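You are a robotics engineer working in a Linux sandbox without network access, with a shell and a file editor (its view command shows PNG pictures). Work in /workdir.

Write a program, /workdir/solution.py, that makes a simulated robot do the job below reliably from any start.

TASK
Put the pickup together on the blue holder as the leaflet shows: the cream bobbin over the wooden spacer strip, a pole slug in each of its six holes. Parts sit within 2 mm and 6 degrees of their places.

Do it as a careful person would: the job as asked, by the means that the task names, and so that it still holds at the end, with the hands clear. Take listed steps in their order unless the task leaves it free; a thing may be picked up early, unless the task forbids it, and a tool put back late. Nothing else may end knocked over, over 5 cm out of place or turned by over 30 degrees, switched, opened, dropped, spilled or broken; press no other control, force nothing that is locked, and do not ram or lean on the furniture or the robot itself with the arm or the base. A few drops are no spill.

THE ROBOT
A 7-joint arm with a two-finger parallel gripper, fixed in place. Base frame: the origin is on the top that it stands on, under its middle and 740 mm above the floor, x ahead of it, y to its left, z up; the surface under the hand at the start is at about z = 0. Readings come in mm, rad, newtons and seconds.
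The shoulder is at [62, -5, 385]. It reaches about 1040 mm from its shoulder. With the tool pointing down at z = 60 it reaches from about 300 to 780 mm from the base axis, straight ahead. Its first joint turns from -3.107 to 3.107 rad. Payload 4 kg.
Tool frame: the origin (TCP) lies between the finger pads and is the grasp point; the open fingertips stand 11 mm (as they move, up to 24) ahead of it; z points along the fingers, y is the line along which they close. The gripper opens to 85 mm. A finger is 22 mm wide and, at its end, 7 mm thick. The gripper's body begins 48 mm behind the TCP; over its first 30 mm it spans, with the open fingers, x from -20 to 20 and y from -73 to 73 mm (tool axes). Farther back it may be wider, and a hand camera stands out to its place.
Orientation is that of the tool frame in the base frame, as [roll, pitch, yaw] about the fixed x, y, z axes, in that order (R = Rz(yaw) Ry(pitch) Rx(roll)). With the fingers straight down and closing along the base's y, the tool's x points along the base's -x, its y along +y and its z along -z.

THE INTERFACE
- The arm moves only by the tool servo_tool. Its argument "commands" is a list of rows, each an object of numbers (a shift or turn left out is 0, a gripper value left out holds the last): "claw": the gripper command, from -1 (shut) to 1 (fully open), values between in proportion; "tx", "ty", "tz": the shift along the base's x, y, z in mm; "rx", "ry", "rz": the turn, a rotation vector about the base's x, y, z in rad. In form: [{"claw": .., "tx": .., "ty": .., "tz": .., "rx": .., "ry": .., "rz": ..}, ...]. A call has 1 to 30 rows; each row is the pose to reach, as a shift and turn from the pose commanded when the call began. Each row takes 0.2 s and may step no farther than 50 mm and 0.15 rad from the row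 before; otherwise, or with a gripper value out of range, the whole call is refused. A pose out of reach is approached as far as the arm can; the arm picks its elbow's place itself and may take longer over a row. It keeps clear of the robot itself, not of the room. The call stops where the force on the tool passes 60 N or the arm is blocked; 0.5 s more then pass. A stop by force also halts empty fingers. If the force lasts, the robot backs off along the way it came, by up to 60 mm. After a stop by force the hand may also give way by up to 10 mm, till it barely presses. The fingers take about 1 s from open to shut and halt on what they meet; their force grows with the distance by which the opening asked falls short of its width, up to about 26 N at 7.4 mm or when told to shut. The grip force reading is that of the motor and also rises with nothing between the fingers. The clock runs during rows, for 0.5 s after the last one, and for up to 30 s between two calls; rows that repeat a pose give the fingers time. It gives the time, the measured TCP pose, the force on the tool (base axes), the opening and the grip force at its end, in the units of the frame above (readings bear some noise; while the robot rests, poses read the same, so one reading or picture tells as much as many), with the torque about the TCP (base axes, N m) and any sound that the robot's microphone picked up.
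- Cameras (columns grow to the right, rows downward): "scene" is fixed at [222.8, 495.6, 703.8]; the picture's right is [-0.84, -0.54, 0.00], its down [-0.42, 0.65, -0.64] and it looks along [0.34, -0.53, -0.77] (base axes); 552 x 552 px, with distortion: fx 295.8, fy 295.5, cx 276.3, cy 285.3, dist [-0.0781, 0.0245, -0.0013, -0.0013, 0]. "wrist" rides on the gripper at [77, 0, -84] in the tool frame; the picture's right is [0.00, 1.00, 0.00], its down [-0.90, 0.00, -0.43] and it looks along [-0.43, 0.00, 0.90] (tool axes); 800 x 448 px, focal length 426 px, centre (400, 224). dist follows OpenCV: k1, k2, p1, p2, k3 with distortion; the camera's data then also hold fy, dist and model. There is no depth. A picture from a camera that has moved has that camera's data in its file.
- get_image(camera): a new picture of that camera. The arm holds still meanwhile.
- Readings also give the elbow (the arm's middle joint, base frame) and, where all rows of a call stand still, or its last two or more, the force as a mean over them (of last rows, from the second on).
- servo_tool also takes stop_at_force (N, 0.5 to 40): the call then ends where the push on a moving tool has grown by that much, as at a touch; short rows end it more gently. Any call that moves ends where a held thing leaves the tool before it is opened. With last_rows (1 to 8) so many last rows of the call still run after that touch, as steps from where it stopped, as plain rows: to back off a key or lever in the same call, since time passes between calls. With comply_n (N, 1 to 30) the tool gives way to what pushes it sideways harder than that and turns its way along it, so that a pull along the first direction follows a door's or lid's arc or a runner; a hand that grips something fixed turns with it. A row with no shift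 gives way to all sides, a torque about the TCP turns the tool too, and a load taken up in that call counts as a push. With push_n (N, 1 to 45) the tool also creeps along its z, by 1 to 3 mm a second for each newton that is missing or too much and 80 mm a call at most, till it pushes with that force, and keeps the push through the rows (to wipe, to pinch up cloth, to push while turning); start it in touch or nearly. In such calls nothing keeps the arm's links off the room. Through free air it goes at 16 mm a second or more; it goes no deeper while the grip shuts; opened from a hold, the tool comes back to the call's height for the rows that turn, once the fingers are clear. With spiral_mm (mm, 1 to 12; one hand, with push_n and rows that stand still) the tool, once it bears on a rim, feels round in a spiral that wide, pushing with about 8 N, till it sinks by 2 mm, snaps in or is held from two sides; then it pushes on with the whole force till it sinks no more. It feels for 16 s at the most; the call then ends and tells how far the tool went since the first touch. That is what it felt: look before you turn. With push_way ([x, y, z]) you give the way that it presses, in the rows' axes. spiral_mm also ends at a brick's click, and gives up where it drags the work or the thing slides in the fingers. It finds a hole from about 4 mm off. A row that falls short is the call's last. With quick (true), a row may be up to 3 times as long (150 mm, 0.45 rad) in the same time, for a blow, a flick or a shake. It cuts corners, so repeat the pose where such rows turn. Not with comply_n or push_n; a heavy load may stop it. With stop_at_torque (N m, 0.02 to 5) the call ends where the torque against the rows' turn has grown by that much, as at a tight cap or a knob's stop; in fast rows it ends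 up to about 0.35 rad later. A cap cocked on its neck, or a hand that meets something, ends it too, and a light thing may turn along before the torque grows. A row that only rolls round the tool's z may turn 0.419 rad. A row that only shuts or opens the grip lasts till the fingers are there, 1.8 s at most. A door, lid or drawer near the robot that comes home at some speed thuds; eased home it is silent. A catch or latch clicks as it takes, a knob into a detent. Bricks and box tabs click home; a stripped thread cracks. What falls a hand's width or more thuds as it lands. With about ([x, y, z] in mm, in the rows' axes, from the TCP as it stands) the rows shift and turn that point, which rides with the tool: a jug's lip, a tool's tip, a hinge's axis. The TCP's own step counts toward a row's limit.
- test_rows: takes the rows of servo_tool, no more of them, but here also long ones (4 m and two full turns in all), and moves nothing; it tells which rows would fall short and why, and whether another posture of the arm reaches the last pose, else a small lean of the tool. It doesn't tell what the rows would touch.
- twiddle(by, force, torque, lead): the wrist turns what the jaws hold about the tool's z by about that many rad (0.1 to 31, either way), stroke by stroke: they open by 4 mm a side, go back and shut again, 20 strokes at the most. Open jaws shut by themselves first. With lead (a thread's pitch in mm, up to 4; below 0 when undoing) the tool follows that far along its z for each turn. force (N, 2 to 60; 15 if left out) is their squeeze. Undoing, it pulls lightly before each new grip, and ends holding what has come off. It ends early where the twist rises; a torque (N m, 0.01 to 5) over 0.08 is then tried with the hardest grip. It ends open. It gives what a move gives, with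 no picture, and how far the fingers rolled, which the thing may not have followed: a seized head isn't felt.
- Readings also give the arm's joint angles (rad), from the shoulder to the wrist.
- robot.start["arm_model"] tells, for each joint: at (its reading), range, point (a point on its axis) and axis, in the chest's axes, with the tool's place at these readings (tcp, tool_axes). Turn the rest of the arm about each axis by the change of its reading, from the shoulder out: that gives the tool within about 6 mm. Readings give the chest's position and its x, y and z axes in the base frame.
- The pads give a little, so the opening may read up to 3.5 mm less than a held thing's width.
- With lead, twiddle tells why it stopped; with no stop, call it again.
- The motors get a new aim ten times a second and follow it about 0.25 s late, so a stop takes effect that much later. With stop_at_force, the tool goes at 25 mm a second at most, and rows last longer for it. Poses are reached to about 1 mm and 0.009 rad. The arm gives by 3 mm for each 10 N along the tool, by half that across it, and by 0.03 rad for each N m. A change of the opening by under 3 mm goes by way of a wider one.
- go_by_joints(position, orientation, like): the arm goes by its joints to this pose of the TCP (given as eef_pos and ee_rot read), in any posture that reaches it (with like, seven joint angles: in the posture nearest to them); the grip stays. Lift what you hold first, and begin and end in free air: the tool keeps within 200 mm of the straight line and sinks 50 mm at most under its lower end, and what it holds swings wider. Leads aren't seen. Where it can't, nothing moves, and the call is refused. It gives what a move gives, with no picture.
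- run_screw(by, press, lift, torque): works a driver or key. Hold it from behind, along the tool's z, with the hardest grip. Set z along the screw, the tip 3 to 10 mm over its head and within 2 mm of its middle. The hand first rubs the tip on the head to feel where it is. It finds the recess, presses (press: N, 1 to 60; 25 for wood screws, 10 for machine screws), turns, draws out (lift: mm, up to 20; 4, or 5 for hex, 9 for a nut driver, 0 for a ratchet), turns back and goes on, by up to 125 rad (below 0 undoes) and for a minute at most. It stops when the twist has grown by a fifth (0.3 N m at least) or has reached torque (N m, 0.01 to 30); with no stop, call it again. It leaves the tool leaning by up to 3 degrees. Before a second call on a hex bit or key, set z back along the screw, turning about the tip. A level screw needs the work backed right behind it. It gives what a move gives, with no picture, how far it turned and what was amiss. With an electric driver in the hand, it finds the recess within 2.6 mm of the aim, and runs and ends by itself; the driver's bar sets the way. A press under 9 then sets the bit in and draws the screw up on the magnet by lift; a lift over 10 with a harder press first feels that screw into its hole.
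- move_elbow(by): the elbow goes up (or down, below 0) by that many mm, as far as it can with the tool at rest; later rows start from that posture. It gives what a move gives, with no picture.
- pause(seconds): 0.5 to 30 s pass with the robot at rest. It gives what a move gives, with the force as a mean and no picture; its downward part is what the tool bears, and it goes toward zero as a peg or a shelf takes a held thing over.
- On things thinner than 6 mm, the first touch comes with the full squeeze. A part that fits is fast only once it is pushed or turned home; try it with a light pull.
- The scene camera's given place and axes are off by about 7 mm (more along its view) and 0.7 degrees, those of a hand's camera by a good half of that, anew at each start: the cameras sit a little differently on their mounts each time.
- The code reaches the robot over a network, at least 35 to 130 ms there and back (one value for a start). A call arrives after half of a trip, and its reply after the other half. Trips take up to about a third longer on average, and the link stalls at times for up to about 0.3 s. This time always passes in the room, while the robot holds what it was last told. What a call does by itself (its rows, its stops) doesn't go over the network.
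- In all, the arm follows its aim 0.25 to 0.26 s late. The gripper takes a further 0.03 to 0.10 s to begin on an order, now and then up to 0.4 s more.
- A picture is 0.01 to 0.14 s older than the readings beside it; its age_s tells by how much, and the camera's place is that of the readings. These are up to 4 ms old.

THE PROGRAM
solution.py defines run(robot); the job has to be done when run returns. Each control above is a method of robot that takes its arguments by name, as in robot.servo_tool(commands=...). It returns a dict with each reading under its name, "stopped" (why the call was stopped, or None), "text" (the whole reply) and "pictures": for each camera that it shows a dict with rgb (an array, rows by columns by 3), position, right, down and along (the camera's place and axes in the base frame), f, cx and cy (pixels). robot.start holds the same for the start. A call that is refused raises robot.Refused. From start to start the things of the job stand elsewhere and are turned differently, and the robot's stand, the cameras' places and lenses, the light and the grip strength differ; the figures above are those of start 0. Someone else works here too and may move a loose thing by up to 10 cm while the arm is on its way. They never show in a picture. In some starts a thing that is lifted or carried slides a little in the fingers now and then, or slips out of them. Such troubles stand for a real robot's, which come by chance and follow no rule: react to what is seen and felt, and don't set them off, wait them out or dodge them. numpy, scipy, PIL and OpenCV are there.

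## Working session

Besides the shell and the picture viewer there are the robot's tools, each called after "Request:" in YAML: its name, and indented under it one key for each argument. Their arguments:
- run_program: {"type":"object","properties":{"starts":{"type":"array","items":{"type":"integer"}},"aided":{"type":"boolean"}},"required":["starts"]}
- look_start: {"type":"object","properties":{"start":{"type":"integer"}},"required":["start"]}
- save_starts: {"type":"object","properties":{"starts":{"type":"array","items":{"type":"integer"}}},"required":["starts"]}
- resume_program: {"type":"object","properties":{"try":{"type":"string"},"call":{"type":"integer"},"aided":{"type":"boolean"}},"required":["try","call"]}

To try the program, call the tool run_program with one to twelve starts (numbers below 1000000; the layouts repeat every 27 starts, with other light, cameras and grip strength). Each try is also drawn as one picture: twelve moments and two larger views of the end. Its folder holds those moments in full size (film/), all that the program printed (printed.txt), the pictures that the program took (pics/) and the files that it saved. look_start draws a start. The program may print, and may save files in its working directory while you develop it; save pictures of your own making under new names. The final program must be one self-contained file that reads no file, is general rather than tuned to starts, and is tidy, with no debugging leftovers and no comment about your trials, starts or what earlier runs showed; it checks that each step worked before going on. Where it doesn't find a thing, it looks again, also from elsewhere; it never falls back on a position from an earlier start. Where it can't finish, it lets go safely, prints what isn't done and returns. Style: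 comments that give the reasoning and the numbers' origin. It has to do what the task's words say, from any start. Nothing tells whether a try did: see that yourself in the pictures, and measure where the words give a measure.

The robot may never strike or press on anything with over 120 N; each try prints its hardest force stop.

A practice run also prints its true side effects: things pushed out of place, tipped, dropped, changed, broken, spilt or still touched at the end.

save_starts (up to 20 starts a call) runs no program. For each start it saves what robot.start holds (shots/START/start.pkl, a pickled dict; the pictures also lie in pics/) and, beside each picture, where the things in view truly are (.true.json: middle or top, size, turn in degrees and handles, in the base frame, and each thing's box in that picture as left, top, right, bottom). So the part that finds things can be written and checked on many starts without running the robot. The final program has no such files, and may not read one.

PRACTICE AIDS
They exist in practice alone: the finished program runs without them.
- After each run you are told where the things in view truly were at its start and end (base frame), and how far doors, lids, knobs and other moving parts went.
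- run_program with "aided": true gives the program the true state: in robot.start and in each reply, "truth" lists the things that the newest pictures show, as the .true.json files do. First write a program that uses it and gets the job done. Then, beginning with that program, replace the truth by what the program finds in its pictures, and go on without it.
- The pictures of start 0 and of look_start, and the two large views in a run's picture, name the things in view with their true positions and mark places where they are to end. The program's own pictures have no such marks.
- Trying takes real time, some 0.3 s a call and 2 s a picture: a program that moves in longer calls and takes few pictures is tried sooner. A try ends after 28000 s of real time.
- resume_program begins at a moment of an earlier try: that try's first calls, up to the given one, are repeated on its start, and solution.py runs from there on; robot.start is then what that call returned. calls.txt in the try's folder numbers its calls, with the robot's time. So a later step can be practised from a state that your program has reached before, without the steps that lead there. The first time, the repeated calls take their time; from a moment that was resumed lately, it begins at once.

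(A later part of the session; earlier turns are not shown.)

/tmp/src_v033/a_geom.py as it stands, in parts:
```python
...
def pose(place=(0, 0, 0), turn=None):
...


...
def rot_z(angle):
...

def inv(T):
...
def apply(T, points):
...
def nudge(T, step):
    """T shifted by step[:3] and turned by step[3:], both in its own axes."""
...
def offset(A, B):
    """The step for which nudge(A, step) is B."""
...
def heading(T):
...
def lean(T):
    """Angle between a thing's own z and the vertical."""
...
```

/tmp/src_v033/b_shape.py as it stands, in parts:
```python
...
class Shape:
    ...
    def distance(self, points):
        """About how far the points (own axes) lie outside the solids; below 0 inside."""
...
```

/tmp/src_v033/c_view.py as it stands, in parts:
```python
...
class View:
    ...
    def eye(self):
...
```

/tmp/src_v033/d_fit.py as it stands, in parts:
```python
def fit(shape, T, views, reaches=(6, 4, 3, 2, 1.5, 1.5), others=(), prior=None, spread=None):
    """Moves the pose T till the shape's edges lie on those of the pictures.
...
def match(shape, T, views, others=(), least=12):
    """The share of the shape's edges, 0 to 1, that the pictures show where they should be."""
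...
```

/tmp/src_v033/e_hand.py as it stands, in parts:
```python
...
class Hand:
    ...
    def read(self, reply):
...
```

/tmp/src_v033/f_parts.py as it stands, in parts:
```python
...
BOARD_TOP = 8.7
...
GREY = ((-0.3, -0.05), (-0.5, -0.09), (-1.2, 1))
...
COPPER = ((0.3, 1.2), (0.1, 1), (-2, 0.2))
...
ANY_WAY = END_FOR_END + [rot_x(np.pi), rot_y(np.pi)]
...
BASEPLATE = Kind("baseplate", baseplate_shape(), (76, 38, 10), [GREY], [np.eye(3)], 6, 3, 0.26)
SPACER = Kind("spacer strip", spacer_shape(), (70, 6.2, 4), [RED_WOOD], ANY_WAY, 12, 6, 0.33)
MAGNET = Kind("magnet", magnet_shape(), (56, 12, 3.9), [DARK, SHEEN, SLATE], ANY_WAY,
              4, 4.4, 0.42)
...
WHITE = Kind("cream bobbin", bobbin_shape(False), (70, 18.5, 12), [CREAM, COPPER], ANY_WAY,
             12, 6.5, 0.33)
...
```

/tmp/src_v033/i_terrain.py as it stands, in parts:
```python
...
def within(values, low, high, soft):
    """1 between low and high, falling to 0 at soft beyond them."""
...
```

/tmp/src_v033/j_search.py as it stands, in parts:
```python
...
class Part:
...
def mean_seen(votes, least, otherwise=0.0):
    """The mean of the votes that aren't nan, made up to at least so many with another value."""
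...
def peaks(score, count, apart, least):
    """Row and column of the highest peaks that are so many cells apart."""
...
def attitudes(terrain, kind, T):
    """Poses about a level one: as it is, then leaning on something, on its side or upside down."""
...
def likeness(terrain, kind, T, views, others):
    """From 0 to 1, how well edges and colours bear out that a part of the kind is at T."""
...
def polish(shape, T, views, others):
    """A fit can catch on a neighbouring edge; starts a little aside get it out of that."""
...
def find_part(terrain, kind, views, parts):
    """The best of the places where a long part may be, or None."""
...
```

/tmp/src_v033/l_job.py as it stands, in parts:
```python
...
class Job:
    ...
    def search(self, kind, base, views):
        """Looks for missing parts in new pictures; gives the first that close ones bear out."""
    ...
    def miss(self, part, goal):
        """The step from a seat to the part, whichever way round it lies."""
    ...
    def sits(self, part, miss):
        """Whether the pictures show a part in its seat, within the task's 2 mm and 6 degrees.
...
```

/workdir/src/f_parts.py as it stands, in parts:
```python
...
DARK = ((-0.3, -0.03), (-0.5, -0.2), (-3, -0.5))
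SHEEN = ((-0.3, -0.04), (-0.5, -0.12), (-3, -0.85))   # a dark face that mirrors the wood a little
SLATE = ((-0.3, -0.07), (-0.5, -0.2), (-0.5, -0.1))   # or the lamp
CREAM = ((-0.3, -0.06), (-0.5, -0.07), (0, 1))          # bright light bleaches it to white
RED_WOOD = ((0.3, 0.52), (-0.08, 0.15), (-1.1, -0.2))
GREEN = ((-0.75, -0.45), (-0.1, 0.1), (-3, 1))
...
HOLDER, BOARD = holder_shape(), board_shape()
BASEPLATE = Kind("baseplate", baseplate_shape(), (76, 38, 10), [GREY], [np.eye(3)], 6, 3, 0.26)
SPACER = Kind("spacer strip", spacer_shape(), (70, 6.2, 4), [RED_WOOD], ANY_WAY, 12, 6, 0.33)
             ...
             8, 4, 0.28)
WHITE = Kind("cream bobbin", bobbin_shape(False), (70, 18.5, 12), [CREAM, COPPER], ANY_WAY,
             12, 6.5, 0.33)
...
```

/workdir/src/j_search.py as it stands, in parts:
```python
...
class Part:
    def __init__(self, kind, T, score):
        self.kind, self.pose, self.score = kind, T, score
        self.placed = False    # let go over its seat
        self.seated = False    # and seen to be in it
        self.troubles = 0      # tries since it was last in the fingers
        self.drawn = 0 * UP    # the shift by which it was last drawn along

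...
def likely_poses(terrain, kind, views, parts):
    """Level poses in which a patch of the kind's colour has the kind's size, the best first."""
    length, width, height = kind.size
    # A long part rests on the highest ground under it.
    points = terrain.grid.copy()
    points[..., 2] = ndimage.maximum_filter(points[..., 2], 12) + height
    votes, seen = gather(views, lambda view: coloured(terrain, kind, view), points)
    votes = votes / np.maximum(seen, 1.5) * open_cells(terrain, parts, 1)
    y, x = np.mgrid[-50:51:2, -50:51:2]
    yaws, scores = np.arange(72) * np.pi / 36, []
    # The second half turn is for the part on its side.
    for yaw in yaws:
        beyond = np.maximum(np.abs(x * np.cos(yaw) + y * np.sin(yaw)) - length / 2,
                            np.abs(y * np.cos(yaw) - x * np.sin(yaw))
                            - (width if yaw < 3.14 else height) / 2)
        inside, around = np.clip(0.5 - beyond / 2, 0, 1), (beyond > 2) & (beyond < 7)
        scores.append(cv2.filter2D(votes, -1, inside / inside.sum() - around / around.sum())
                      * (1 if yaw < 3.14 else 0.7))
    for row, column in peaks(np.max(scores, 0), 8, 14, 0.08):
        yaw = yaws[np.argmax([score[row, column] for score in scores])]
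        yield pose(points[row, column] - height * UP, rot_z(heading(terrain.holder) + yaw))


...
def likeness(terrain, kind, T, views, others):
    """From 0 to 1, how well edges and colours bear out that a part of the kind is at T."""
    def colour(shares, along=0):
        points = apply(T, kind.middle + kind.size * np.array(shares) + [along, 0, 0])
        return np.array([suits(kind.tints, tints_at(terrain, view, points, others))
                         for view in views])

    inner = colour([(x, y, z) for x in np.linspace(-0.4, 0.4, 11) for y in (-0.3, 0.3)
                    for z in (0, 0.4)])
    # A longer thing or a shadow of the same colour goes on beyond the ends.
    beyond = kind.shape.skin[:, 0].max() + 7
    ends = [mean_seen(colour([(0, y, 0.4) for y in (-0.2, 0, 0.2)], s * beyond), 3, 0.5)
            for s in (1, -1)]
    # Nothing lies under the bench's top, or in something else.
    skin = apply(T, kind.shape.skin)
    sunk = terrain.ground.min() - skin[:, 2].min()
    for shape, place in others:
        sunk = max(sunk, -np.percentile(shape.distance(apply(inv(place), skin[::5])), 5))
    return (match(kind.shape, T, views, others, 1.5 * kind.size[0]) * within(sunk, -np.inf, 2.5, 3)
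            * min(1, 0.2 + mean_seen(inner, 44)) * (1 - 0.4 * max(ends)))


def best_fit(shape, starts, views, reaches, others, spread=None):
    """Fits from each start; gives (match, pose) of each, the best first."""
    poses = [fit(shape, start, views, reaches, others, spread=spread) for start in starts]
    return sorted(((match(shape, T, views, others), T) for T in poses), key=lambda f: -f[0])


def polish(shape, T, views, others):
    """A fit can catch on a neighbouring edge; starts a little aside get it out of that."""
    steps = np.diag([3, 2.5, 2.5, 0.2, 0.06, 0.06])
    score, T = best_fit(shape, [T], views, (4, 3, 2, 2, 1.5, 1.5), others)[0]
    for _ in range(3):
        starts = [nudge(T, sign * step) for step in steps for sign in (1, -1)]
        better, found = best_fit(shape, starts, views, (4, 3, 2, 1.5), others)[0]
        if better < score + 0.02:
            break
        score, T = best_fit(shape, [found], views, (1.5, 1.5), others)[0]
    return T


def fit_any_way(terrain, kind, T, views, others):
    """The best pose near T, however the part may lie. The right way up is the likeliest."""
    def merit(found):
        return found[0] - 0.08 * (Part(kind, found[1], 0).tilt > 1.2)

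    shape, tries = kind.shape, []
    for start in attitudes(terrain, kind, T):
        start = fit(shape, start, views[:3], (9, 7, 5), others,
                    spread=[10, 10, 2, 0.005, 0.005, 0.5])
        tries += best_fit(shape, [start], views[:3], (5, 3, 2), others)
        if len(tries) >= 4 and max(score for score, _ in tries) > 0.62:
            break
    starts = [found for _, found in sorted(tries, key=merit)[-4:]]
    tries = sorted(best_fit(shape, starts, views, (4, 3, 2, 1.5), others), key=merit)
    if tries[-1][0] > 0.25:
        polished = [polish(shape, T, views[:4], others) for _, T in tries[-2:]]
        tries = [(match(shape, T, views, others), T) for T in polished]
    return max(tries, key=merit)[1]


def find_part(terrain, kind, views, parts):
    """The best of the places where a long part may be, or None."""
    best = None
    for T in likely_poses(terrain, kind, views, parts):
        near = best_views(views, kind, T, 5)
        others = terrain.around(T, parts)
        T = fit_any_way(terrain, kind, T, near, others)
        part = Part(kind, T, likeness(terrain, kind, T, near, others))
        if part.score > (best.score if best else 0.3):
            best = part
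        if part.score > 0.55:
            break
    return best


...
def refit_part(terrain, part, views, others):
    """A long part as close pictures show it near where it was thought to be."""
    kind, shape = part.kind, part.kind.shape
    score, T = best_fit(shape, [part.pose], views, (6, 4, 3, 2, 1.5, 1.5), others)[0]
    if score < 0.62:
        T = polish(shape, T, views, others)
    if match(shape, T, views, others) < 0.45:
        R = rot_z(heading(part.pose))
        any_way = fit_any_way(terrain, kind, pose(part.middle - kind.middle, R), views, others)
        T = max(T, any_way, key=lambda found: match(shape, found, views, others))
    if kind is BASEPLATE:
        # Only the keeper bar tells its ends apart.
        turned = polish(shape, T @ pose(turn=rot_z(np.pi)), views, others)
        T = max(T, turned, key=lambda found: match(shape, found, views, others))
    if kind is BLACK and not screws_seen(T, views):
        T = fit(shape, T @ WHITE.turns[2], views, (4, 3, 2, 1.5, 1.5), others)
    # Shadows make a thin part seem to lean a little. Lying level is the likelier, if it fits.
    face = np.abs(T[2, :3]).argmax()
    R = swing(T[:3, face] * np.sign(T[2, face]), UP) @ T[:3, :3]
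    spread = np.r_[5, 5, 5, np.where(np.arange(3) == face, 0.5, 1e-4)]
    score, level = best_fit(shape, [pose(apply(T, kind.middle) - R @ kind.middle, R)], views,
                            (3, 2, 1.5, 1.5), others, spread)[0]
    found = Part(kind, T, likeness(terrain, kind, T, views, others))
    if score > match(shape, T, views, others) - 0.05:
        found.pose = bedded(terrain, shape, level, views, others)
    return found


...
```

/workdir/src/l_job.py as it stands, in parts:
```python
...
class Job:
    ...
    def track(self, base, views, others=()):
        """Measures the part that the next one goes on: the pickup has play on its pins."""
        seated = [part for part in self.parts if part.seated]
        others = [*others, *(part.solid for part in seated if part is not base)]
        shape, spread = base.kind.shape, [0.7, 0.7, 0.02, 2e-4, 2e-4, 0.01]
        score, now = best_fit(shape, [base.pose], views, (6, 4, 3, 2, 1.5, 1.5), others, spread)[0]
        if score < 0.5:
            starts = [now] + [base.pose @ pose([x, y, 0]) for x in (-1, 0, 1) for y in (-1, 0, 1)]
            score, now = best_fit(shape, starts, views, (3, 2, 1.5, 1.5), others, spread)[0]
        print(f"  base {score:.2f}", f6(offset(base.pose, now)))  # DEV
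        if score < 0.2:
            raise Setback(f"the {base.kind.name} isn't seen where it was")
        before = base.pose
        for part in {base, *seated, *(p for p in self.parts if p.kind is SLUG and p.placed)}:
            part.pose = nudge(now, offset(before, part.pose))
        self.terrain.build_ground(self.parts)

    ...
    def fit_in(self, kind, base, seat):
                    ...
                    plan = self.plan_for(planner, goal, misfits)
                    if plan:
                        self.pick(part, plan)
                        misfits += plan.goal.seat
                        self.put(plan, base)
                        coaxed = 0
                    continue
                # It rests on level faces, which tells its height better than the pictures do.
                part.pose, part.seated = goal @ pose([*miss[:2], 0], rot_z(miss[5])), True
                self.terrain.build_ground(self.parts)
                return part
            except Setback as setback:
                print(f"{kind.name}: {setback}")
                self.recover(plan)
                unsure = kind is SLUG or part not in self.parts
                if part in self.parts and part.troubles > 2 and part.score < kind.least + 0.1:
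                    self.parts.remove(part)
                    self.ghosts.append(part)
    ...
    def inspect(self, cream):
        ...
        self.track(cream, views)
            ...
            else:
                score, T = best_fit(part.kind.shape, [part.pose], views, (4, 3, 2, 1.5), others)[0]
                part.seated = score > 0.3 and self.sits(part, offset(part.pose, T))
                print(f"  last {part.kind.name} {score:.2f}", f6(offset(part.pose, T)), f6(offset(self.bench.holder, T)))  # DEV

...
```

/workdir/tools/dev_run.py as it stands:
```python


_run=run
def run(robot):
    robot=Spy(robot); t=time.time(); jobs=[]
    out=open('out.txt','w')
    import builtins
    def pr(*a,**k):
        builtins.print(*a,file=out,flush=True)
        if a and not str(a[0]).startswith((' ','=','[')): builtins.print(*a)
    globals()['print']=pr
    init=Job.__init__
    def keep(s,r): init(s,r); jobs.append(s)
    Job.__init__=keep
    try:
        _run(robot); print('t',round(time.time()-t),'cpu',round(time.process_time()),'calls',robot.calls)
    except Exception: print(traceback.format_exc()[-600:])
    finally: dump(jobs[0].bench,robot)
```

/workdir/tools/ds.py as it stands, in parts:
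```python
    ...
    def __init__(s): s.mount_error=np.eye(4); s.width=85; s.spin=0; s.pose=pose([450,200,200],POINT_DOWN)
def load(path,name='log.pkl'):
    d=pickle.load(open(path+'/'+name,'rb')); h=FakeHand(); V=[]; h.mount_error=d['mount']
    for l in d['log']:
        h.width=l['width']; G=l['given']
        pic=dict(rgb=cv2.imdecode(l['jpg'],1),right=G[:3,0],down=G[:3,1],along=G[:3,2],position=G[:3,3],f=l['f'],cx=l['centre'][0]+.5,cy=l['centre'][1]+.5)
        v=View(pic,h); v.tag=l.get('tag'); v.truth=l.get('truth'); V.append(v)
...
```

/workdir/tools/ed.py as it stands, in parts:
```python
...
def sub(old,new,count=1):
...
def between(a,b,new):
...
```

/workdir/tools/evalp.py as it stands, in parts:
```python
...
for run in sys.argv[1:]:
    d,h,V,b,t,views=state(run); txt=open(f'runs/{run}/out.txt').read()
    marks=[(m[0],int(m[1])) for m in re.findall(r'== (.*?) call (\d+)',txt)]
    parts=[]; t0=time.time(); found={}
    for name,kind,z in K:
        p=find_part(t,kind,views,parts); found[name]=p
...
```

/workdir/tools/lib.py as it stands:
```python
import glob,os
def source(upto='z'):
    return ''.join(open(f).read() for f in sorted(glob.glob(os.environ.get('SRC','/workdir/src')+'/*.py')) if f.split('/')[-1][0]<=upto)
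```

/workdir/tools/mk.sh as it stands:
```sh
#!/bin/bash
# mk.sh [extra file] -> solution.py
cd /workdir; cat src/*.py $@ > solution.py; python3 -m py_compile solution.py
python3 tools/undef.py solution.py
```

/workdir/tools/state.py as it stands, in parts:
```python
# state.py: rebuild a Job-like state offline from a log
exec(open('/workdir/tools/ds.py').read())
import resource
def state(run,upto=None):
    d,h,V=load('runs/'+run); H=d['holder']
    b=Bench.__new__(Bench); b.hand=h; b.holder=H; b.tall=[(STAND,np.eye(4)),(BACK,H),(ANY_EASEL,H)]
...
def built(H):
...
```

```bash
cd /workdir && python3 - <<'E'
import sys; sys.path.insert(0,'tools')
from ed import *
sub('''SHEEN = ((-0.3, -0.04), (-0.5, -0.12), (-3, -0.85))   # a dark face that mirrors the wood a little
SLATE = ((-0.3, -0.07), (-0.5, -0.2), (-0.5, -0.1))   # or the lamp
CREAM = ((-0.3, -0.06), (-0.5, -0.07), (0, 1))          # bright light bleaches it to white
''','''SHEEN = ((-0.3, 0.01), (-0.5, -0.07), (-3, -0.85))      # a dark face that mirrors the wood a little
SLATE = ((-0.3, -0.07), (-0.5, -0.2), (-0.5, -0.1))     # or the lamp
MIRROR = ((-0.1, 0.01), (-0.1, 0.05), (-1, -0.6))       # leaning sheet metal shows the wood, darker
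CREAM = ((-0.3, -0.06), (-0.5, -0.07), (0, 1))          # bright light bleaches it to white
DULL = ((-0.1, -0.04), (-0.1, 0.02), (-0.5, 0))         # cream that faces away from the lamp
''')
sub('''(76, 38, 10), [GREY], [np.eye(3)], 6, 3, 0.26)''','''(76, 38, 10), [GREY, MIRROR], [np.eye(3)],
                 6, 3, 0.26)''')
sub('''[CREAM, COPPER], ANY_WAY,''','''[CREAM, DULL, COPPER], ANY_WAY,''')
sub('''    for row, column in peaks(np.max(scores, 0), 8, 14, 0.08):
''','''    # The easel's foot is too wide for any part, but its print has many patches of their colours.
    wide = cv2.morphologyEx(terrain.clutter[::2, ::2], cv2.MORPH_OPEN, np.ones((31, 31))) > 0
    for row, column in peaks(np.max(scores, 0) * ~wide, 8, 14, 0.08):
''')
sub('''    # Nothing lies under the bench's top, or in something else.
    skin = apply(T, kind.shape.skin)
    sunk = terrain.ground.min() - skin[:, 2].min()
    for shape, place in others:
        sunk = max(sunk, -np.percentile(shape.distance(apply(inv(place), skin[::5])), 5))
    return (match(kind.shape, T, views, others, 1.5 * kind.size[0]) * within(sunk, -np.inf, 2.5, 3)
            * min(1, 0.2 + mean_seen(inner, 44)) * (1 - 0.4 * max(ends)))


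def best_fit(shape, starts, views, reaches, others, spread=None):
    """Fits from each start; gives (match, pose) of each, the best first."""
    poses = [fit(shape, start, views, reaches, others, spread=spread) for start in starts]
    return sorted(((match(shape, T, views, others), T) for T in poses), key=lambda f: -f[0])
''','''    return (match(kind.shape, T, views, others, 1.5 * kind.size[0])
            * within(sunk(kind.shape, T, others), -np.inf, 2.5, 3)
            * min(1, 0.2 + mean_seen(inner, 44)) * (1 - 0.4 * max(ends)))


def sunk(shape, T, others):
    """How deep a pose reaches into the bench, or into the others, of which the board is first."""
    skin = apply(T, shape.skin[::5])
    return max(others[0][1][2, 3] - BOARD_TOP - skin[:, 2].min(),
               *(-np.percentile(other.distance(apply(inv(place), skin)), 5)
                 for other, place in others))


def merit(shape, T, views, others):
    """The match, less for a pose in the bench, board or holder, which are known to 0.7 mm.

    The outline of a bar that leans on an edge fits a flatter pose inside that edge just as well.
    """
    return match(shape, T, views, others) - 0.15 * max(sunk(shape, T, others[:2]) - 0.7, 0)


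def best_fit(shape, starts, views, reaches, others, spread=None, judge=match):
    """Fits from each start; gives (score, pose) of each, the best first."""
    poses = [fit(shape, start, views, reaches, others, spread=spread) for start in starts]
    return sorted(((judge(shape, T, views, others), T) for T in poses), key=lambda f: -f[0])
''')
between('''def polish(shape''','''def find_part(''','''def polish(shape, T, views, others):
    """A fit can catch on a neighbouring edge; starts a little aside get it out of that."""
    steps = np.diag([3, 2.5, 2.5, 0.2, 0.06, 0.06])
    score, T = best_fit(shape, [T], views, (4, 3, 2, 2, 1.5, 1.5), others, judge=merit)[0]
    for _ in range(3):
        starts = [nudge(T, sign * step) for step in steps for sign in (1, -1)]
        better, found = best_fit(shape, starts, views, (4, 3, 2, 1.5), others, judge=merit)[0]
        if better < score + 0.02:
            break
        score, T = best_fit(shape, [found], views, (1.5, 1.5), others, judge=merit)[0]
    return T


def fit_any_way(terrain, kind, T, views, others):
    """The best pose near T, however the part may lie. The right way up is the likeliest."""
    def rank(found):
        return found[0] - 0.08 * (Part(kind, found[1], 0).tilt > 1.2)

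    shape, tries = kind.shape, []
    for start in attitudes(terrain, kind, T):
        start = fit(shape, start, views[:3], (9, 7, 5), others,
                    spread=[10, 10, 2, 0.005, 0.005, 0.5])
        tries += best_fit(shape, [start], views[:3], (5, 3, 2), others, judge=merit)
        score, best = max(tries, key=rank)
        if len(tries) >= 4 and score > 0.62 and lean(best) < 0.15:
            break
    starts = [found for _, found in sorted(tries, key=rank)[-4:]]
    tries = sorted(best_fit(shape, starts, views, (4, 3, 2, 1.5), others, judge=merit), key=rank)
    if tries[-1][0] > 0.25:
        polished = [polish(shape, T, views[:4], others) for _, T in tries[-2:]]
        tries = [(merit(shape, T, views, others), T) for T in polished]
    return max(tries, key=rank)[1]


''')
sub('''    score, T = best_fit(shape, [part.pose], views, (6, 4, 3, 2, 1.5, 1.5), others)[0]
    if score < 0.62:
        T = polish(shape, T, views, others)
    if match(shape, T, views, others) < 0.45:
        R = rot_z(heading(part.pose))
        any_way = fit_any_way(terrain, kind, pose(part.middle - kind.middle, R), views, others)
        T = max(T, any_way, key=lambda found: match(shape, found, views, others))
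''','''    score, T = best_fit(shape, [part.pose], views, (6, 4, 3, 2, 1.5, 1.5), others, judge=merit)[0]
    if score < 0.62:
        T = polish(shape, T, views, others)
    if match(shape, T, views, others) < 0.45 or sunk(shape, T, others[:2]) > 1.2:
        R = rot_z(heading(part.pose))
        any_way = fit_any_way(terrain, kind, pose(part.middle - kind.middle, R), views, others)
        T = max(T, any_way, key=lambda found: merit(shape, found, views, others))
''')
sub('''                            (3, 2, 1.5, 1.5), others, spread)[0]
    found = Part(kind, T, likeness(terrain, kind, T, views, others))
    if score > match(shape, T, views, others) - 0.05:''','''                            (3, 2, 1.5, 1.5), others, spread, merit)[0]
    found = Part(kind, T, likeness(terrain, kind, T, views, others))
    if score > merit(shape, T, views, others) - 0.05:''')
E
cat > /tmp/v4.py <<'E'
exec(open('/workdir/tools/state.py').read())
cv2.setNumThreads(1)
for run,name,kind,wins in (('033_start125','cream bobbin',WHITE,[(0,58),(237,275),(284,344),(352,385),(276,283),(386,394)]),('033_start119','pickup baseplate',BASEPLATE,[(85,97),(98,133),(134,193),(201,236),(237,291)]),('033_start123','bar magnet',MAGNET,[(0,59),(142,149),(150,185),(188,243),(251,286),(287,343)]),('030_start11','cream bobbin',WHITE,[])):
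    d,h,V,b,t,views=state(run)
    for lo,hi in wins:
        W=[v for v in V if lo<v.tag<=hi]
        L=[x for v in W for x in v.truth if x['name']==name]
        if not L: print(run,lo,hi,len(W),'not in view'); continue
        tr=L[-1]; c=np.array(tr['centre']); t0=time.time()
        p=find_part(t,kind,W,[])
        print(run,lo,hi,len(W),p and (round(p.score,2),(apply(p.pose,[0,0,{WHITE:6,BASEPLATE:11,MAGNET:2}[kind]])-c).round(1),np.degrees(lean(p.pose)).round(),tr['tilt']),round(time.time()-t0),flush=True)
E
python3 /tmp/v4.py
```

```text
Shell command timed out.
Tool interaction exceeded 880.0 seconds.
```

```bash

```

```text
(no output)
```

```bash
cd /workdir; uptime; free -m; ps aux --sort=-%cpu | head -8 | cut -c1-180; wc -l /tmp/eval_old.txt; grep -c time /tmp/eval_old.txt; diff -rq src /tmp/src_v033; grep -n "def merit\|MIRROR\|DULL" src/*.py
```

```text
 14:50:33 up  2:38,  0 users,  load average: 0.00, 0.72, 1.91
               total        used        free      shared  buff/cache   available
Mem:            3984         270        3809          13          57        3713
Swap:              0           0           0
USER       PID %CPU %MEM    VSZ   RSS TTY      STAT START   TIME COMMAND
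root        51  8.2  0.0      0     0 ?        S    12:11  13:04 [kswapd0]
root         1  0.8  0.3  67144 12860 ?        S<Ll 12:11   1:19 /process_api --firecracker-init --addr 0.0.0.0:2024 --max-ws-buffer-size 32768 --block-local-connections --log-vsoc
root       353  0.2  0.0      0     0 ?        I<   12:11   0:26 [kworker/1:1H-kblockd]
root      3158  0.1  0.0      0     0 ?        I    14:15   0:03 [kworker/0:2-virtio_vsock]
root      3099  0.0  0.0      0     0 ?        I    14:01   0:02 [kworker/1:2-mm_percpu_wq]
root        43  0.0  0.0      0     0 ?        SN   12:11   0:02 [khugepaged]
25 /tmp/eval_old.txt
4
Files src/f_parts.py and /tmp/src_v033/f_parts.py differ
Files src/j_search.py and /tmp/src_v033/j_search.py differ
src/f_parts.py:103:MIRROR = ((-0.1, 0.01), (-0.1, 0.05), (-1, -0.6))       # leaning sheet metal shows the wood, darker
src/f_parts.py:105:DULL = ((-0.1, -0.04), (-0.1, 0.02), (-0.5, 0))         # cream that faces away from the lamp
src/f_parts.py:113:BASEPLATE = Kind("baseplate", baseplate_shape(), (76, 38, 10), [GREY, MIRROR], [np.eye(3)],
src/f_parts.py:120:WHITE = Kind("cream bobbin", bobbin_shape(False), (70, 18.5, 12), [CREAM, DULL, COPPER], ANY_WAY,
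src/j_search.py:164:def merit(shape, T, views, others):
```

```bash
cd /workdir
python3 - <<'E'
s=open('/workdir/tools/ds.py').read()
s=s.replace("def load(path,name='log.pkl'):","def load(path,name='log.pkl',keep=lambda tag:True):").replace("    for l in d['log']:\n","    for l in d['log']:\n        if not keep(l['tag']): continue\n")
open('/workdir/tools/ds.py','w').write(s)
s=open('/workdir/tools/state.py').read()
s=s.replace("def state(run,upto=None):\n    d,h,V=load('runs/'+run);","def state(run,keep=lambda tag:True):\n    d,h,V=load('runs/'+run,keep=lambda tag:tag<75 or keep(tag)); d['log']=None;")
open('/workdir/tools/state.py','w').write(s)
s=open('/workdir/tools/evalp.py').read()
s=s.replace("""    d,h,V,b,t,views=state(run); txt=open(f'runs/{run}/out.txt').read()
    marks=[(m[0],int(m[1])) for m in re.findall(r'== (.*?) call (\\d+)',txt)]
""","""    txt=open(f'runs/{run}/out.txt').read()
    marks=[(m[0],int(m[1])) for m in re.findall(r'== (.*?) call (\\d+)',txt)]
    d,h,V,b,t,views=state(run,lambda tag:any(n<tag<n+14 for k,n in marks if 'slug' not in k))
""")
open('/workdir/tools/evalp.py','w').write(s)
E
cat > /tmp/v4.py <<'E'
exec(open('/workdir/tools/state.py').read())
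cv2.setNumThreads(1)
run,name,kind,wins=(('033_start125','cream bobbin',WHITE,[(0,58),(237,275),(284,344),(352,385),(276,283)]),('033_start119','pickup baseplate',BASEPLATE,[(85,97),(98,133),(134,193),(201,236),(237,291)]),('033_start123','bar magnet',MAGNET,[(0,59),(142,149),(150,185),(188,243),(251,286),(287,343)]))[int(sys.argv[1])]
d,h,V,b,t,views=state(run,lambda tag:any(lo<tag<=hi for lo,hi in wins))
for lo,hi in wins:
    W=[v for v in V if lo<v.tag<=hi]
    L=[x for v in W for x in v.truth if x['name']==name]
    if not L: print(run,lo,hi,len(W),'not in view'); continue
    tr=L[-1]; c=np.array(tr['centre']); t0=time.time()
    p=find_part(t,kind,W,[])
    print(run,lo,hi,len(W),p and (round(float(p.score),2),(apply(p.pose,[0,0,{WHITE:6,BASEPLATE:11,MAGNET:2}[kind]])-c).round(1),int(np.degrees(lean(p.pose))),tr['tilt']),round(time.time()-t0),flush=True)
    for v in W:
        for k in ('image','unhidden'): v.__dict__.pop(k,None)
        v.bare=None
print('MB',resource.getrusage(0).ru_maxrss//1000)
E
export OMP_NUM_THREADS=1 OPENBLAS_NUM_THREADS=1; echo 0 1 2 | timeout 400 xargs -n 1 -P 2 python3 /tmp/v4.py 2>&1 | sort
```

```text
033_start119 134 193 28 (0.56, array([0.5, 0.1, 0.3]), 34, 34) 5
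033_start119 201 236 17 (0.48, array([ 0.5,  0. , -0.6]), 34, 34) 16
033_start119 237 291 27 (0.52, array([-0.1,  1.4, -0.5]), 36, 34) 14
033_start119 85 97 6 (0.55, array([ 0.3,  0.3, -0.2]), 34, 34) 16
033_start119 98 133 17 (0.58, array([0.4, 0.6, 0.1]), 34, 34) 4
033_start123 0 59 27 (0.66, array([ 0.3, -0. ,  0.3]), 57, 60) 4
033_start123 142 149 3 (0.75, array([-42.6, -99.1,  45.7]), 45, 60) 3
033_start123 150 185 17 (0.63, array([ 0.4, -0.2,  0.4]), 58, 60) 5
033_start123 188 243 28 (0.64, array([ 0.4, -0.1,  0.6]), 58, 60) 4
033_start123 251 286 18 (0.52, array([ 0.3, -0.5,  0.9]), 57, 60) 7
033_start123 287 343 28 (0.71, array([ 0.4, -0.1,  0.9]), 59, 60) 2
033_start125 0 58 27 (0.62, array([-0.1, -0.3, -0.1]), 40, 41) 5
033_start125 237 275 18 (0.66, array([ 0.1, -0.4, -0.1]), 40, 41) 2
033_start125 276 283 2 (0.61, array([ 0. , -0.5,  0. ]), 40, 41) 1
033_start125 284 344 28 (0.65, array([-0. , -0.5, -0.3]), 40, 41) 2
033_start125 352 385 16 (0.68, array([-0.1, -0.3, -0.5]), 40, 41) 2
MB 458
MB 489
MB 649
```

```bash
cd /workdir && rm -rf /tmp/src_new && cp -r src /tmp/src_new && cat > /tmp/ev.sh <<'E'
export OMP_NUM_THREADS=1 OPENBLAS_NUM_THREADS=1
cd /workdir
SRC=/tmp/src_new xargs -n 1 -P 2 timeout 400 python3 tools/evalp.py < /tmp/runs.txt > /tmp/eval_new.txt 2>&1
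SRC=/tmp/src_v033 xargs -n 1 -P 2 timeout 400 python3 tools/evalp.py < /tmp/runs.txt > /tmp/eval_old.txt 2>&1
E
bash /tmp/ev.sh; wc -l /tmp/eval_*.txt
```

```text
Still running in the background as job /tmp/bash_jobs.1000/049be77593c3 (pid 3547).
```

```bash
cd /workdir; grep -c time /tmp/eval_new.txt /tmp/eval_old.txt; cat > tools/evsum.py <<'E'
import sys,re,collections,numpy as np
for f in sys.argv[1:]:
    S=collections.defaultdict(lambda:collections.defaultdict(list)); print('##',f)
    for l in open(f):
        m=re.match(r'(\S+) (.{13}) tilt +(-?\d+) (.*)',l)
        if not m:
            if 'time' not in l: print(l.rstrip())
            continue
        run=m[1][1:3]+'s'+m[1][9:]; k=m[2].strip(); r=m[4]
        if not r.startswith('ok'): print('  ',l.rstrip()); continue
        S[k]['far'].append((float(r.split()[1]),run))
        x=re.search(r'false (\d\.\d+)(\S*)',r); S[k]['false'].append((float(x[1]),run+x[2]))
        x=re.search(r'close (\S+) e (\S+) a (\S+)',r)
        if x: S[k]['close'].append((float(x[1]),run)); S[k]['err'].append((float(x[2]),run)); S[k]['ang'].append((float(x[3]),run))
    for k,s in S.items():
        print(k,len(s['far']))
        for n,v in s.items():
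            v=sorted(v,reverse=n in('false','err','ang')); print('   ',n,'med',np.median([x for x,_ in v]).round(2),' '.join(f'{x}({r})' for x,r in v[:4]))
E
python3 tools/evsum.py /tmp/eval_new.txt
```

```text
/tmp/eval_new.txt:34
/tmp/eval_old.txt:14
## /tmp/eval_new.txt
baseplate 34
    far med 0.66 0.42(33s122) 0.48(32s109) 0.52(33s118) 0.54(30s11)
    false med 0.0 0.0(33s125) 0.0(33s124) 0.0(33s123) 0.0(33s122)
    close med 0.62 0.48(32s113) 0.49(33s122) 0.5(30s17) 0.5(31s20)
    err med 0.5 1.0(33s117) 0.9(33s124) 0.9(33s118) 0.8(32s109)
    ang med 0.0 2.0(32s116) 1.0(31s20) 1.0(30s20) 1.0(30s16)
black bobbin 34
    far med 0.7 0.53(30s11) 0.56(33s122) 0.57(31s26) 0.59(32s113)
    false med 0.0 0.35(31s24[-52,221,2]) 0.32(32s109[62,199,2]) 0.0(33s125) 0.0(33s124)
    close med 0.7 0.41(32s109) 0.49(33s122) 0.56(31s26) 0.56(33s118)
    err med 0.6 1.4(31s26) 0.9(33s121) 0.9(30s4) 0.8(33s122)
    ang med 0.0 0.0(33s125) 0.0(33s124) 0.0(33s123) 0.0(33s122)
cream bobbin 34
    far med 0.72 0.54(30s19) 0.54(32s114) 0.57(30s11) 0.62(33s125)
    false med 0.0 0.0(33s125) 0.0(33s124) 0.0(33s123) 0.0(33s122)
    close med 0.72 0.48(33s122) 0.54(30s19) 0.54(30s20) 0.59(32s109)
    err med 0.5 1.3(33s122) 1.0(31s25) 1.0(30s16) 0.8(33s124)
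    ang med 0.0 2.0(33s124) 2.0(30s16) 0.0(33s123) 0.0(33s122)
spacer strip 34
    far med 0.74 0.45(33s122) 0.5(32s109) 0.52(31s26) 0.56(30s11)
    false med 0.0 0.0(33s125) 0.0(33s124) 0.0(33s123) 0.0(33s122)
    close med 0.71 0.43(32s109) 0.45(30s11) 0.45(32s113) 0.59(32s116)
    err med 0.55 1.2(33s124) 1.2(33s118) 1.0(32s109) 0.9(32s113)
    ang med 0.0 0.0(33s125) 0.0(33s124) 0.0(33s123) 0.0(33s122)
magnet 34
    far med 0.77 0.57(33s122) 0.6(32s109) 0.65(30s4) 0.66(33s117)
    false med 0.0 0.42(30s4[-334,-90,3]) 0.39(33s117[-285,-77,-3]) 0.38(32s109[55,203,-1]) 0.35(31s25[-266,-61,-3])
    close med 0.74 0.57(33s122) 0.59(32s113) 0.62(32s109) 0.63(31s20)
    err med 0.6 1.6(32s113) 1.5(31s20) 1.4(33s122) 1.1(33s125)
    ang med 0.5 24.0(32s113) 8.0(32s109) 6.0(32s110) 6.0(31s24)
```

```bash
cd /workdir; grep -c time /tmp/eval_new.txt /tmp/eval_old.txt; timeout 60 python3 tools/evsum.py /tmp/eval_old.txt; grep -h "032_start113 magnet\|032_start109 magnet\|032_start110 magnet\|031_start24 magnet\|031_start20 magnet" /tmp/eval_old.txt /tmp/eval_new.txt | sort; ps aux | grep evalp | head -3 | cut -c1-150
```

```text
/tmp/eval_new.txt:34
/tmp/eval_old.txt:34
## /tmp/eval_old.txt
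   033_start123 magnet        tilt  60 BAD 0.34 e 288.8 a 13
   033_start125 cream bobbin  tilt  41  NONE
baseplate 34
    far med 0.65 0.41(33s122) 0.49(32s109) 0.54(30s11) 0.54(32s113)
    false med 0.0 0.0(33s125) 0.0(33s124) 0.0(33s123) 0.0(33s122)
    close med 0.6 0.43(30s17) 0.45(31s17) 0.48(31s20) 0.48(32s113)
    err med 0.5 1.0(33s117) 0.9(33s124) 0.9(33s118) 0.8(32s109)
    ang med 0.0 1.0(31s20) 1.0(30s20) 1.0(30s16) 0.0(33s125)
black bobbin 34
    far med 0.7 0.53(30s11) 0.56(33s122) 0.57(31s26) 0.59(32s113)
    false med 0.0 0.35(31s24[-52,221,2]) 0.32(32s109[62,199,2]) 0.31(30s19[-43,222,-3]) 0.0(33s125)
    close med 0.7 0.41(32s109) 0.49(33s122) 0.56(31s26) 0.56(33s118)
    err med 0.6 1.4(31s26) 0.9(33s121) 0.9(30s4) 0.8(33s122)
    ang med 0.0 0.0(33s125) 0.0(33s124) 0.0(33s123) 0.0(33s122)
cream bobbin 33
    far med 0.72 0.49(30s17) 0.51(31s17) 0.53(30s19) 0.56(32s114)
    false med 0.0 0.0(33s124) 0.0(33s123) 0.0(33s122) 0.0(33s121)
    close med 0.7 0.48(32s113) 0.48(33s122) 0.49(31s17) 0.5(30s20)
    err med 0.5 1.3(33s122) 1.0(31s25) 1.0(30s16) 0.8(33s124)
    ang med 0.0 2.0(33s124) 2.0(30s16) 0.0(33s123) 0.0(33s122)
spacer strip 34
    far med 0.74 0.45(33s122) 0.5(32s109) 0.52(31s26) 0.56(30s11)
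    false med 0.0 0.0(33s125) 0.0(33s124) 0.0(33s123) 0.0(33s122)
    close med 0.71 0.43(32s109) 0.45(30s11) 0.45(32s113) 0.59(32s116)
    err med 0.55 1.2(33s124) 1.2(33s118) 1.0(32s109) 0.9(32s113)
    ang med 0.0 0.0(33s125) 0.0(33s124) 0.0(33s123) 0.0(33s122)
magnet 33
    far med 0.77 0.58(33s122) 0.6(32s109) 0.65(30s4) 0.66(33s117)
    false med 0.0 0.42(30s4[-334,-90,3]) 0.41(32s110[-323,-77,12]) 0.39(32s115[-293,-83,-3]) 0.37(33s117[-284,-76,-2])
    close med 0.74 0.59(32s113) 0.62(31s20) 0.62(32s109) 0.62(33s122)
    err med 0.6 1.6(32s113) 1.3(33s122) 1.1(33s125) 1.0(32s109)
    ang med 0.5 24.0(32s113) 8.0(32s109) 6.0(32s110) 6.0(31s24)
031_start20 magnet        tilt   0 ok  0.87 e 0.4 a 8 | false 0.00 | close 0.62 e 0.8 a 0
031_start20 magnet        tilt   0 ok  0.87 e 0.4 a 8 | false 0.00 | close 0.63 e 1.5 a 0
031_start24 magnet        tilt   0 ok  0.70 e 0.4 a 2 | false 0.00 | close 0.73 e 0.6 a 6
031_start24 magnet        tilt   0 ok  0.70 e 0.4 a 2 | false 0.00 | close 0.73 e 0.6 a 6
032_start109 magnet        tilt   0 ok  0.60 e 1.0 a 11 | false 0.31[-316,40,9] | close 0.62 e 1.0 a 8
032_start109 magnet        tilt   0 ok  0.60 e 1.0 a 11 | false 0.38[55,203,-1] | close 0.62 e 1.0 a 8
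032_start110 magnet        tilt   0 ok  0.81 e 0.6 a 4 | false 0.00 | close 0.76 e 0.4 a 6
032_start110 magnet        tilt   0 ok  0.81 e 0.6 a 4 | false 0.41[-323,-77,12] | close 0.76 e 0.4 a 6
032_start113 magnet        tilt   0 ok  0.70 e 0.6 a 11 | false 0.32[55,202,-1] | close 0.59 e 1.6 a 24
032_start113 magnet        tilt   0 ok  0.70 e 0.6 a 11 | false 0.32[55,202,-1] | close 0.59 e 1.6 a 24
agent     4318  0.0  0.0   4320  2596 ?        S    15:49   0:00 grep evalp
```

```bash
cd /workdir
cat > /tmp/insp.py <<'E'
exec(open('/workdir/tools/state.py').read())
cv2.setNumThreads(1)
run=sys.argv[1]
d=pickle.load(open(f'runs/{run}/log.pkl','rb')); tags=[l['tag'] for l in d['log']][-3:]; del d
if 'last cream' in open(f'runs/{run}/out.txt').read():
    d,h,V=load('runs/'+run,keep=lambda t:t in tags); H=d['holder']; parts=built(H); out=run
    for p in parts:
        if p.kind is SPACER: continue
        others=[o.solid for o in parts if o is not p]
        s0,T0=best_fit(p.kind.shape,[p.pose],V,(4,3,2,1.5),others,[1,1,.2,.005,.005,.02])[0]
        s1,T1=best_fit(p.kind.shape,[p.pose],V,(4,3,2,1.5),others)[0]
        out+=f' | {p.kind.name[:5]} {s0:.2f} {offset(p.pose,T0)[:2].round(1)} free {s1:.2f} {np.degrees(lean(T1)):.0f}'
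    print(out)
E
export OMP_NUM_THREADS=1 OPENBLAS_NUM_THREADS=1; timeout 300 xargs -n 1 -P 2 python3 /tmp/insp.py < /tmp/runs.txt 2>&1 | sort
```

```text
030_start11 | basep 0.56 [-0.3 -0.5] free 0.57 0 | black 0.54 [-0.  -0.4] free 0.59 3 | cream 0.67 [-0.7 -1. ] free 0.67 1
030_start16 | basep 0.65 [-0.6 -0.4] free 0.67 1 | black 0.58 [-0.4 -0.5] free 0.57 0 | cream 0.76 [-0.9 -0.3] free 0.76 1
030_start19 | basep 0.71 [-0.4 -0.7] free 0.71 1 | black 0.72 [-0.1 -0.6] free 0.72 1 | cream 0.68 [-0.7 -1.2] free 0.65 3
030_start20 | basep 0.69 [-0.3  0.2] free 0.76 2 | black 0.53 [-0.8 -0.1] free 0.54 1 | cream 0.68 [-0.9  0. ] free 0.68 0
030_start21 | basep 0.69 [-0.3  0.1] free 0.69 0 | black 0.61 [-0.7 -0.5] free 0.61 1 | cream 0.74 [0.1 0.1] free 0.75 2
030_start4 | basep 0.57 [-0.7  0.4] free 0.59 0 | black 0.73 [-0.8  0.7] free 0.74 2 | cream 0.76 [-0.9  0.1] free 0.77 1
031_start17 | basep 0.55 [-0.6 -0.6] free 0.56 1 | black 0.54 [-1.  -0.5] free 0.55 1 | cream 0.72 [-0.9 -0.9] free 0.72 1
031_start18 | basep 0.63 [-0.5 -0.5] free 0.64 0 | black 0.60 [-0.5 -0.4] free 0.61 1 | cream 0.74 [-0.9 -0.8] free 0.74 1
031_start20 | basep 0.71 [-0.8  0.2] free 0.71 0 | black 0.58 [-1.2 -0.5] free 0.57 1 | cream 0.73 [-1.   0.6] free 0.73 1
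031_start23 | basep 0.60 [-0.7 -0.5] free 0.62 0 | black 0.62 [-0.9 -0.8] free 0.61 0 | cream 0.74 [-1.2 -1. ] free 0.74 1
031_start24 | basep 0.67 [ 0.2 -0.5] free 0.63 3 | black 0.41 [-0.1 -0.7] free 0.37 0 | cream 0.79 [-0.3 -0.1] free 0.80 0
031_start25 | basep 0.67 [-0.   0.4] free 0.69 1 | black 0.68 [0.7 0.3] free 0.68 0 | cream 0.73 [-0.   0.4] free 0.72 2
031_start26 | basep 0.60 [-0.6  0.5] free 0.61 0 | black 0.58 [-1.1 -0.2] free 0.59 2 | cream 0.62 [-1.   0.7] free 0.63 1
031_start38 | basep 0.58 [-0.7 -0. ] free 0.60 1 | black 0.52 [-1.1  0.1] free 0.55 0 | cream 0.67 [-1.1 -0. ] free 0.67 1
032_start108 | basep 0.73 [ 0.4 -0.1] free 0.73 0 | black 0.69 [0.4 0.2] free 0.70 2 | cream 0.73 [ 0.  -0.6] free 0.74 1
032_start109 | basep 0.61 [0.5 0.1] free 0.62 0 | black 0.53 [ 0.5 -0.3] free 0.53 1 | cream 0.67 [ 0.2 -0.2] free 0.68 2
032_start110 | basep 0.62 [-0.7 -0.4] free 0.59 1 | black 0.54 [-1.  -0.7] free 0.55 1 | cream 0.79 [-1. -1.] free 0.79 0
032_start111 | basep 0.73 [ 0.2 -0.3] free 0.74 0 | black 0.47 [-0.3 -0.6] free 0.46 0 | cream 0.75 [ 0.1 -0.2] free 0.75 1
032_start112 | basep 0.60 [0.2 0.2] free 0.61 0 | black 0.68 [0.6 0.2] free 0.69 1 | cream 0.71 [-0.2 -0.4] free 0.73 2
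032_start113 | basep 0.50 [-1.  0.] free 0.53 2 | black 0.38 [-0.8 -0.3] free 0.39 2 | cream 0.43 [-1.1  0.1] free 0.44 0
032_start114 | basep 0.61 [-0.7 -0.7] free 0.52 2 | black 0.56 [-1. -1.] free 0.57 1 | cream 0.74 [-1.2 -1.2] free 0.73 1
032_start115 | basep 0.69 [-0.4 -0.5] free 0.69 0 | black 0.49 [-0.6 -0.6] free 0.50 1 | cream 0.76 [-0.8 -0.6] free 0.76 2
032_start116 | basep 0.63 [-0.  -0.7] free 0.61 0 | black 0.67 [ 0.2 -0.6] free 0.67 1 | cream 0.74 [-0.5 -1.2] free 0.74 2
033_start117 | basep 0.71 [-0.  0.] free 0.71 0 | black 0.63 [-0.1 -0.5] free 0.62 0 | cream 0.76 [-0.3  0.2] free 0.78 1
033_start118 | basep 0.68 [-0.2  0.4] free 0.70 1 | black 0.60 [-0.1 -0.2] free 0.61 1 | cream 0.64 [-0.8  0.4] free 0.64 1
033_start119 | basep 0.76 [ 0.1 -0.2] free 0.77 0 | black 0.60 [ 0.  -0.1] free 0.61 1 | cream 0.73 [-0.1 -0.2] free 0.74 1
033_start120 | basep 0.63 [0.2 0.2] free 0.63 0 | black 0.59 [-0.2 -0.4] free 0.61 2 | cream 0.73 [0.  0.5] free 0.73 0
033_start121 | basep 0.74 [ 0.4 -0. ] free 0.75 1 | black 0.61 [ 0.4 -0.4] free 0.62 1 | cream 0.75 [0.2 0.3] free 0.76 1
033_start122 | basep 0.59 [-0.4  0. ] free 0.60 0 | black 0.58 [-0.4 -0.3] free 0.59 1 | cream 0.58 [-0.6 -0.4] free 0.59 1
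033_start123 | basep 0.59 [ 0.1 -0.6] free 0.61 1 | black 0.50 [ 0.2 -0.5] free 0.49 1 | cream 0.69 [-0.2 -0.5] free 0.69 1
033_start124 | basep 0.57 [-0.2  0.4] free 0.61 0 | black 0.68 [-0.5  0.1] free 0.69 1 | cream 0.74 [-0.3 -0.1] free 0.76 1
033_start125 | basep 0.70 [-0.8  0.3] free 0.69 1 | black 0.63 [-0.6 -0.3] free 0.64 0 | cream 0.76 [-0.5  0. ] free 0.77 2
```

```bash
cd /workdir && python3 - <<'E'
import sys; sys.path.insert(0,'tools')
from ed import *
sub('''        self.troubles = 0      # tries since''','''        self.home = T          # once it is seated: where it would be if nothing had any play
        self.troubles = 0      # tries since''')
sub('''                part.pose, part.seated = goal @ pose([*miss[:2], 0], rot_z(miss[5])), True
''','''                part.pose, part.seated = goal @ pose([*miss[:2], 0], rot_z(miss[5])), True
                part.home = base.home @ seat
''')
sub('''                score, T = best_fit(part.kind.shape, [part.pose], views, (4, 3, 2, 1.5), others)[0]
                part.seated = score > 0.3 and self.sits(part, offset(part.pose, T))
''','''                score, T = best_fit(part.kind.shape, [part.pose, part.home], views, (4, 3, 2, 1.5),
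                                    others)[0]
                part.seated = score > 0.3 and self.sits(part, offset(part.home, T))
''')
E
tools/mk.sh tools/spy.py tools/dev_run.py; rm -rf /tmp/src_v034; cp -r src /tmp/src_v034; df -h /workdir | tail -1
```

```text
UNDEFINED x in top
UNDEFINED out in top
UNDEFINED back in top
UNDEFINED sphere in top
UNDEFINED k in top
/dev/vda        252G  7.0G   75G   9% /
```

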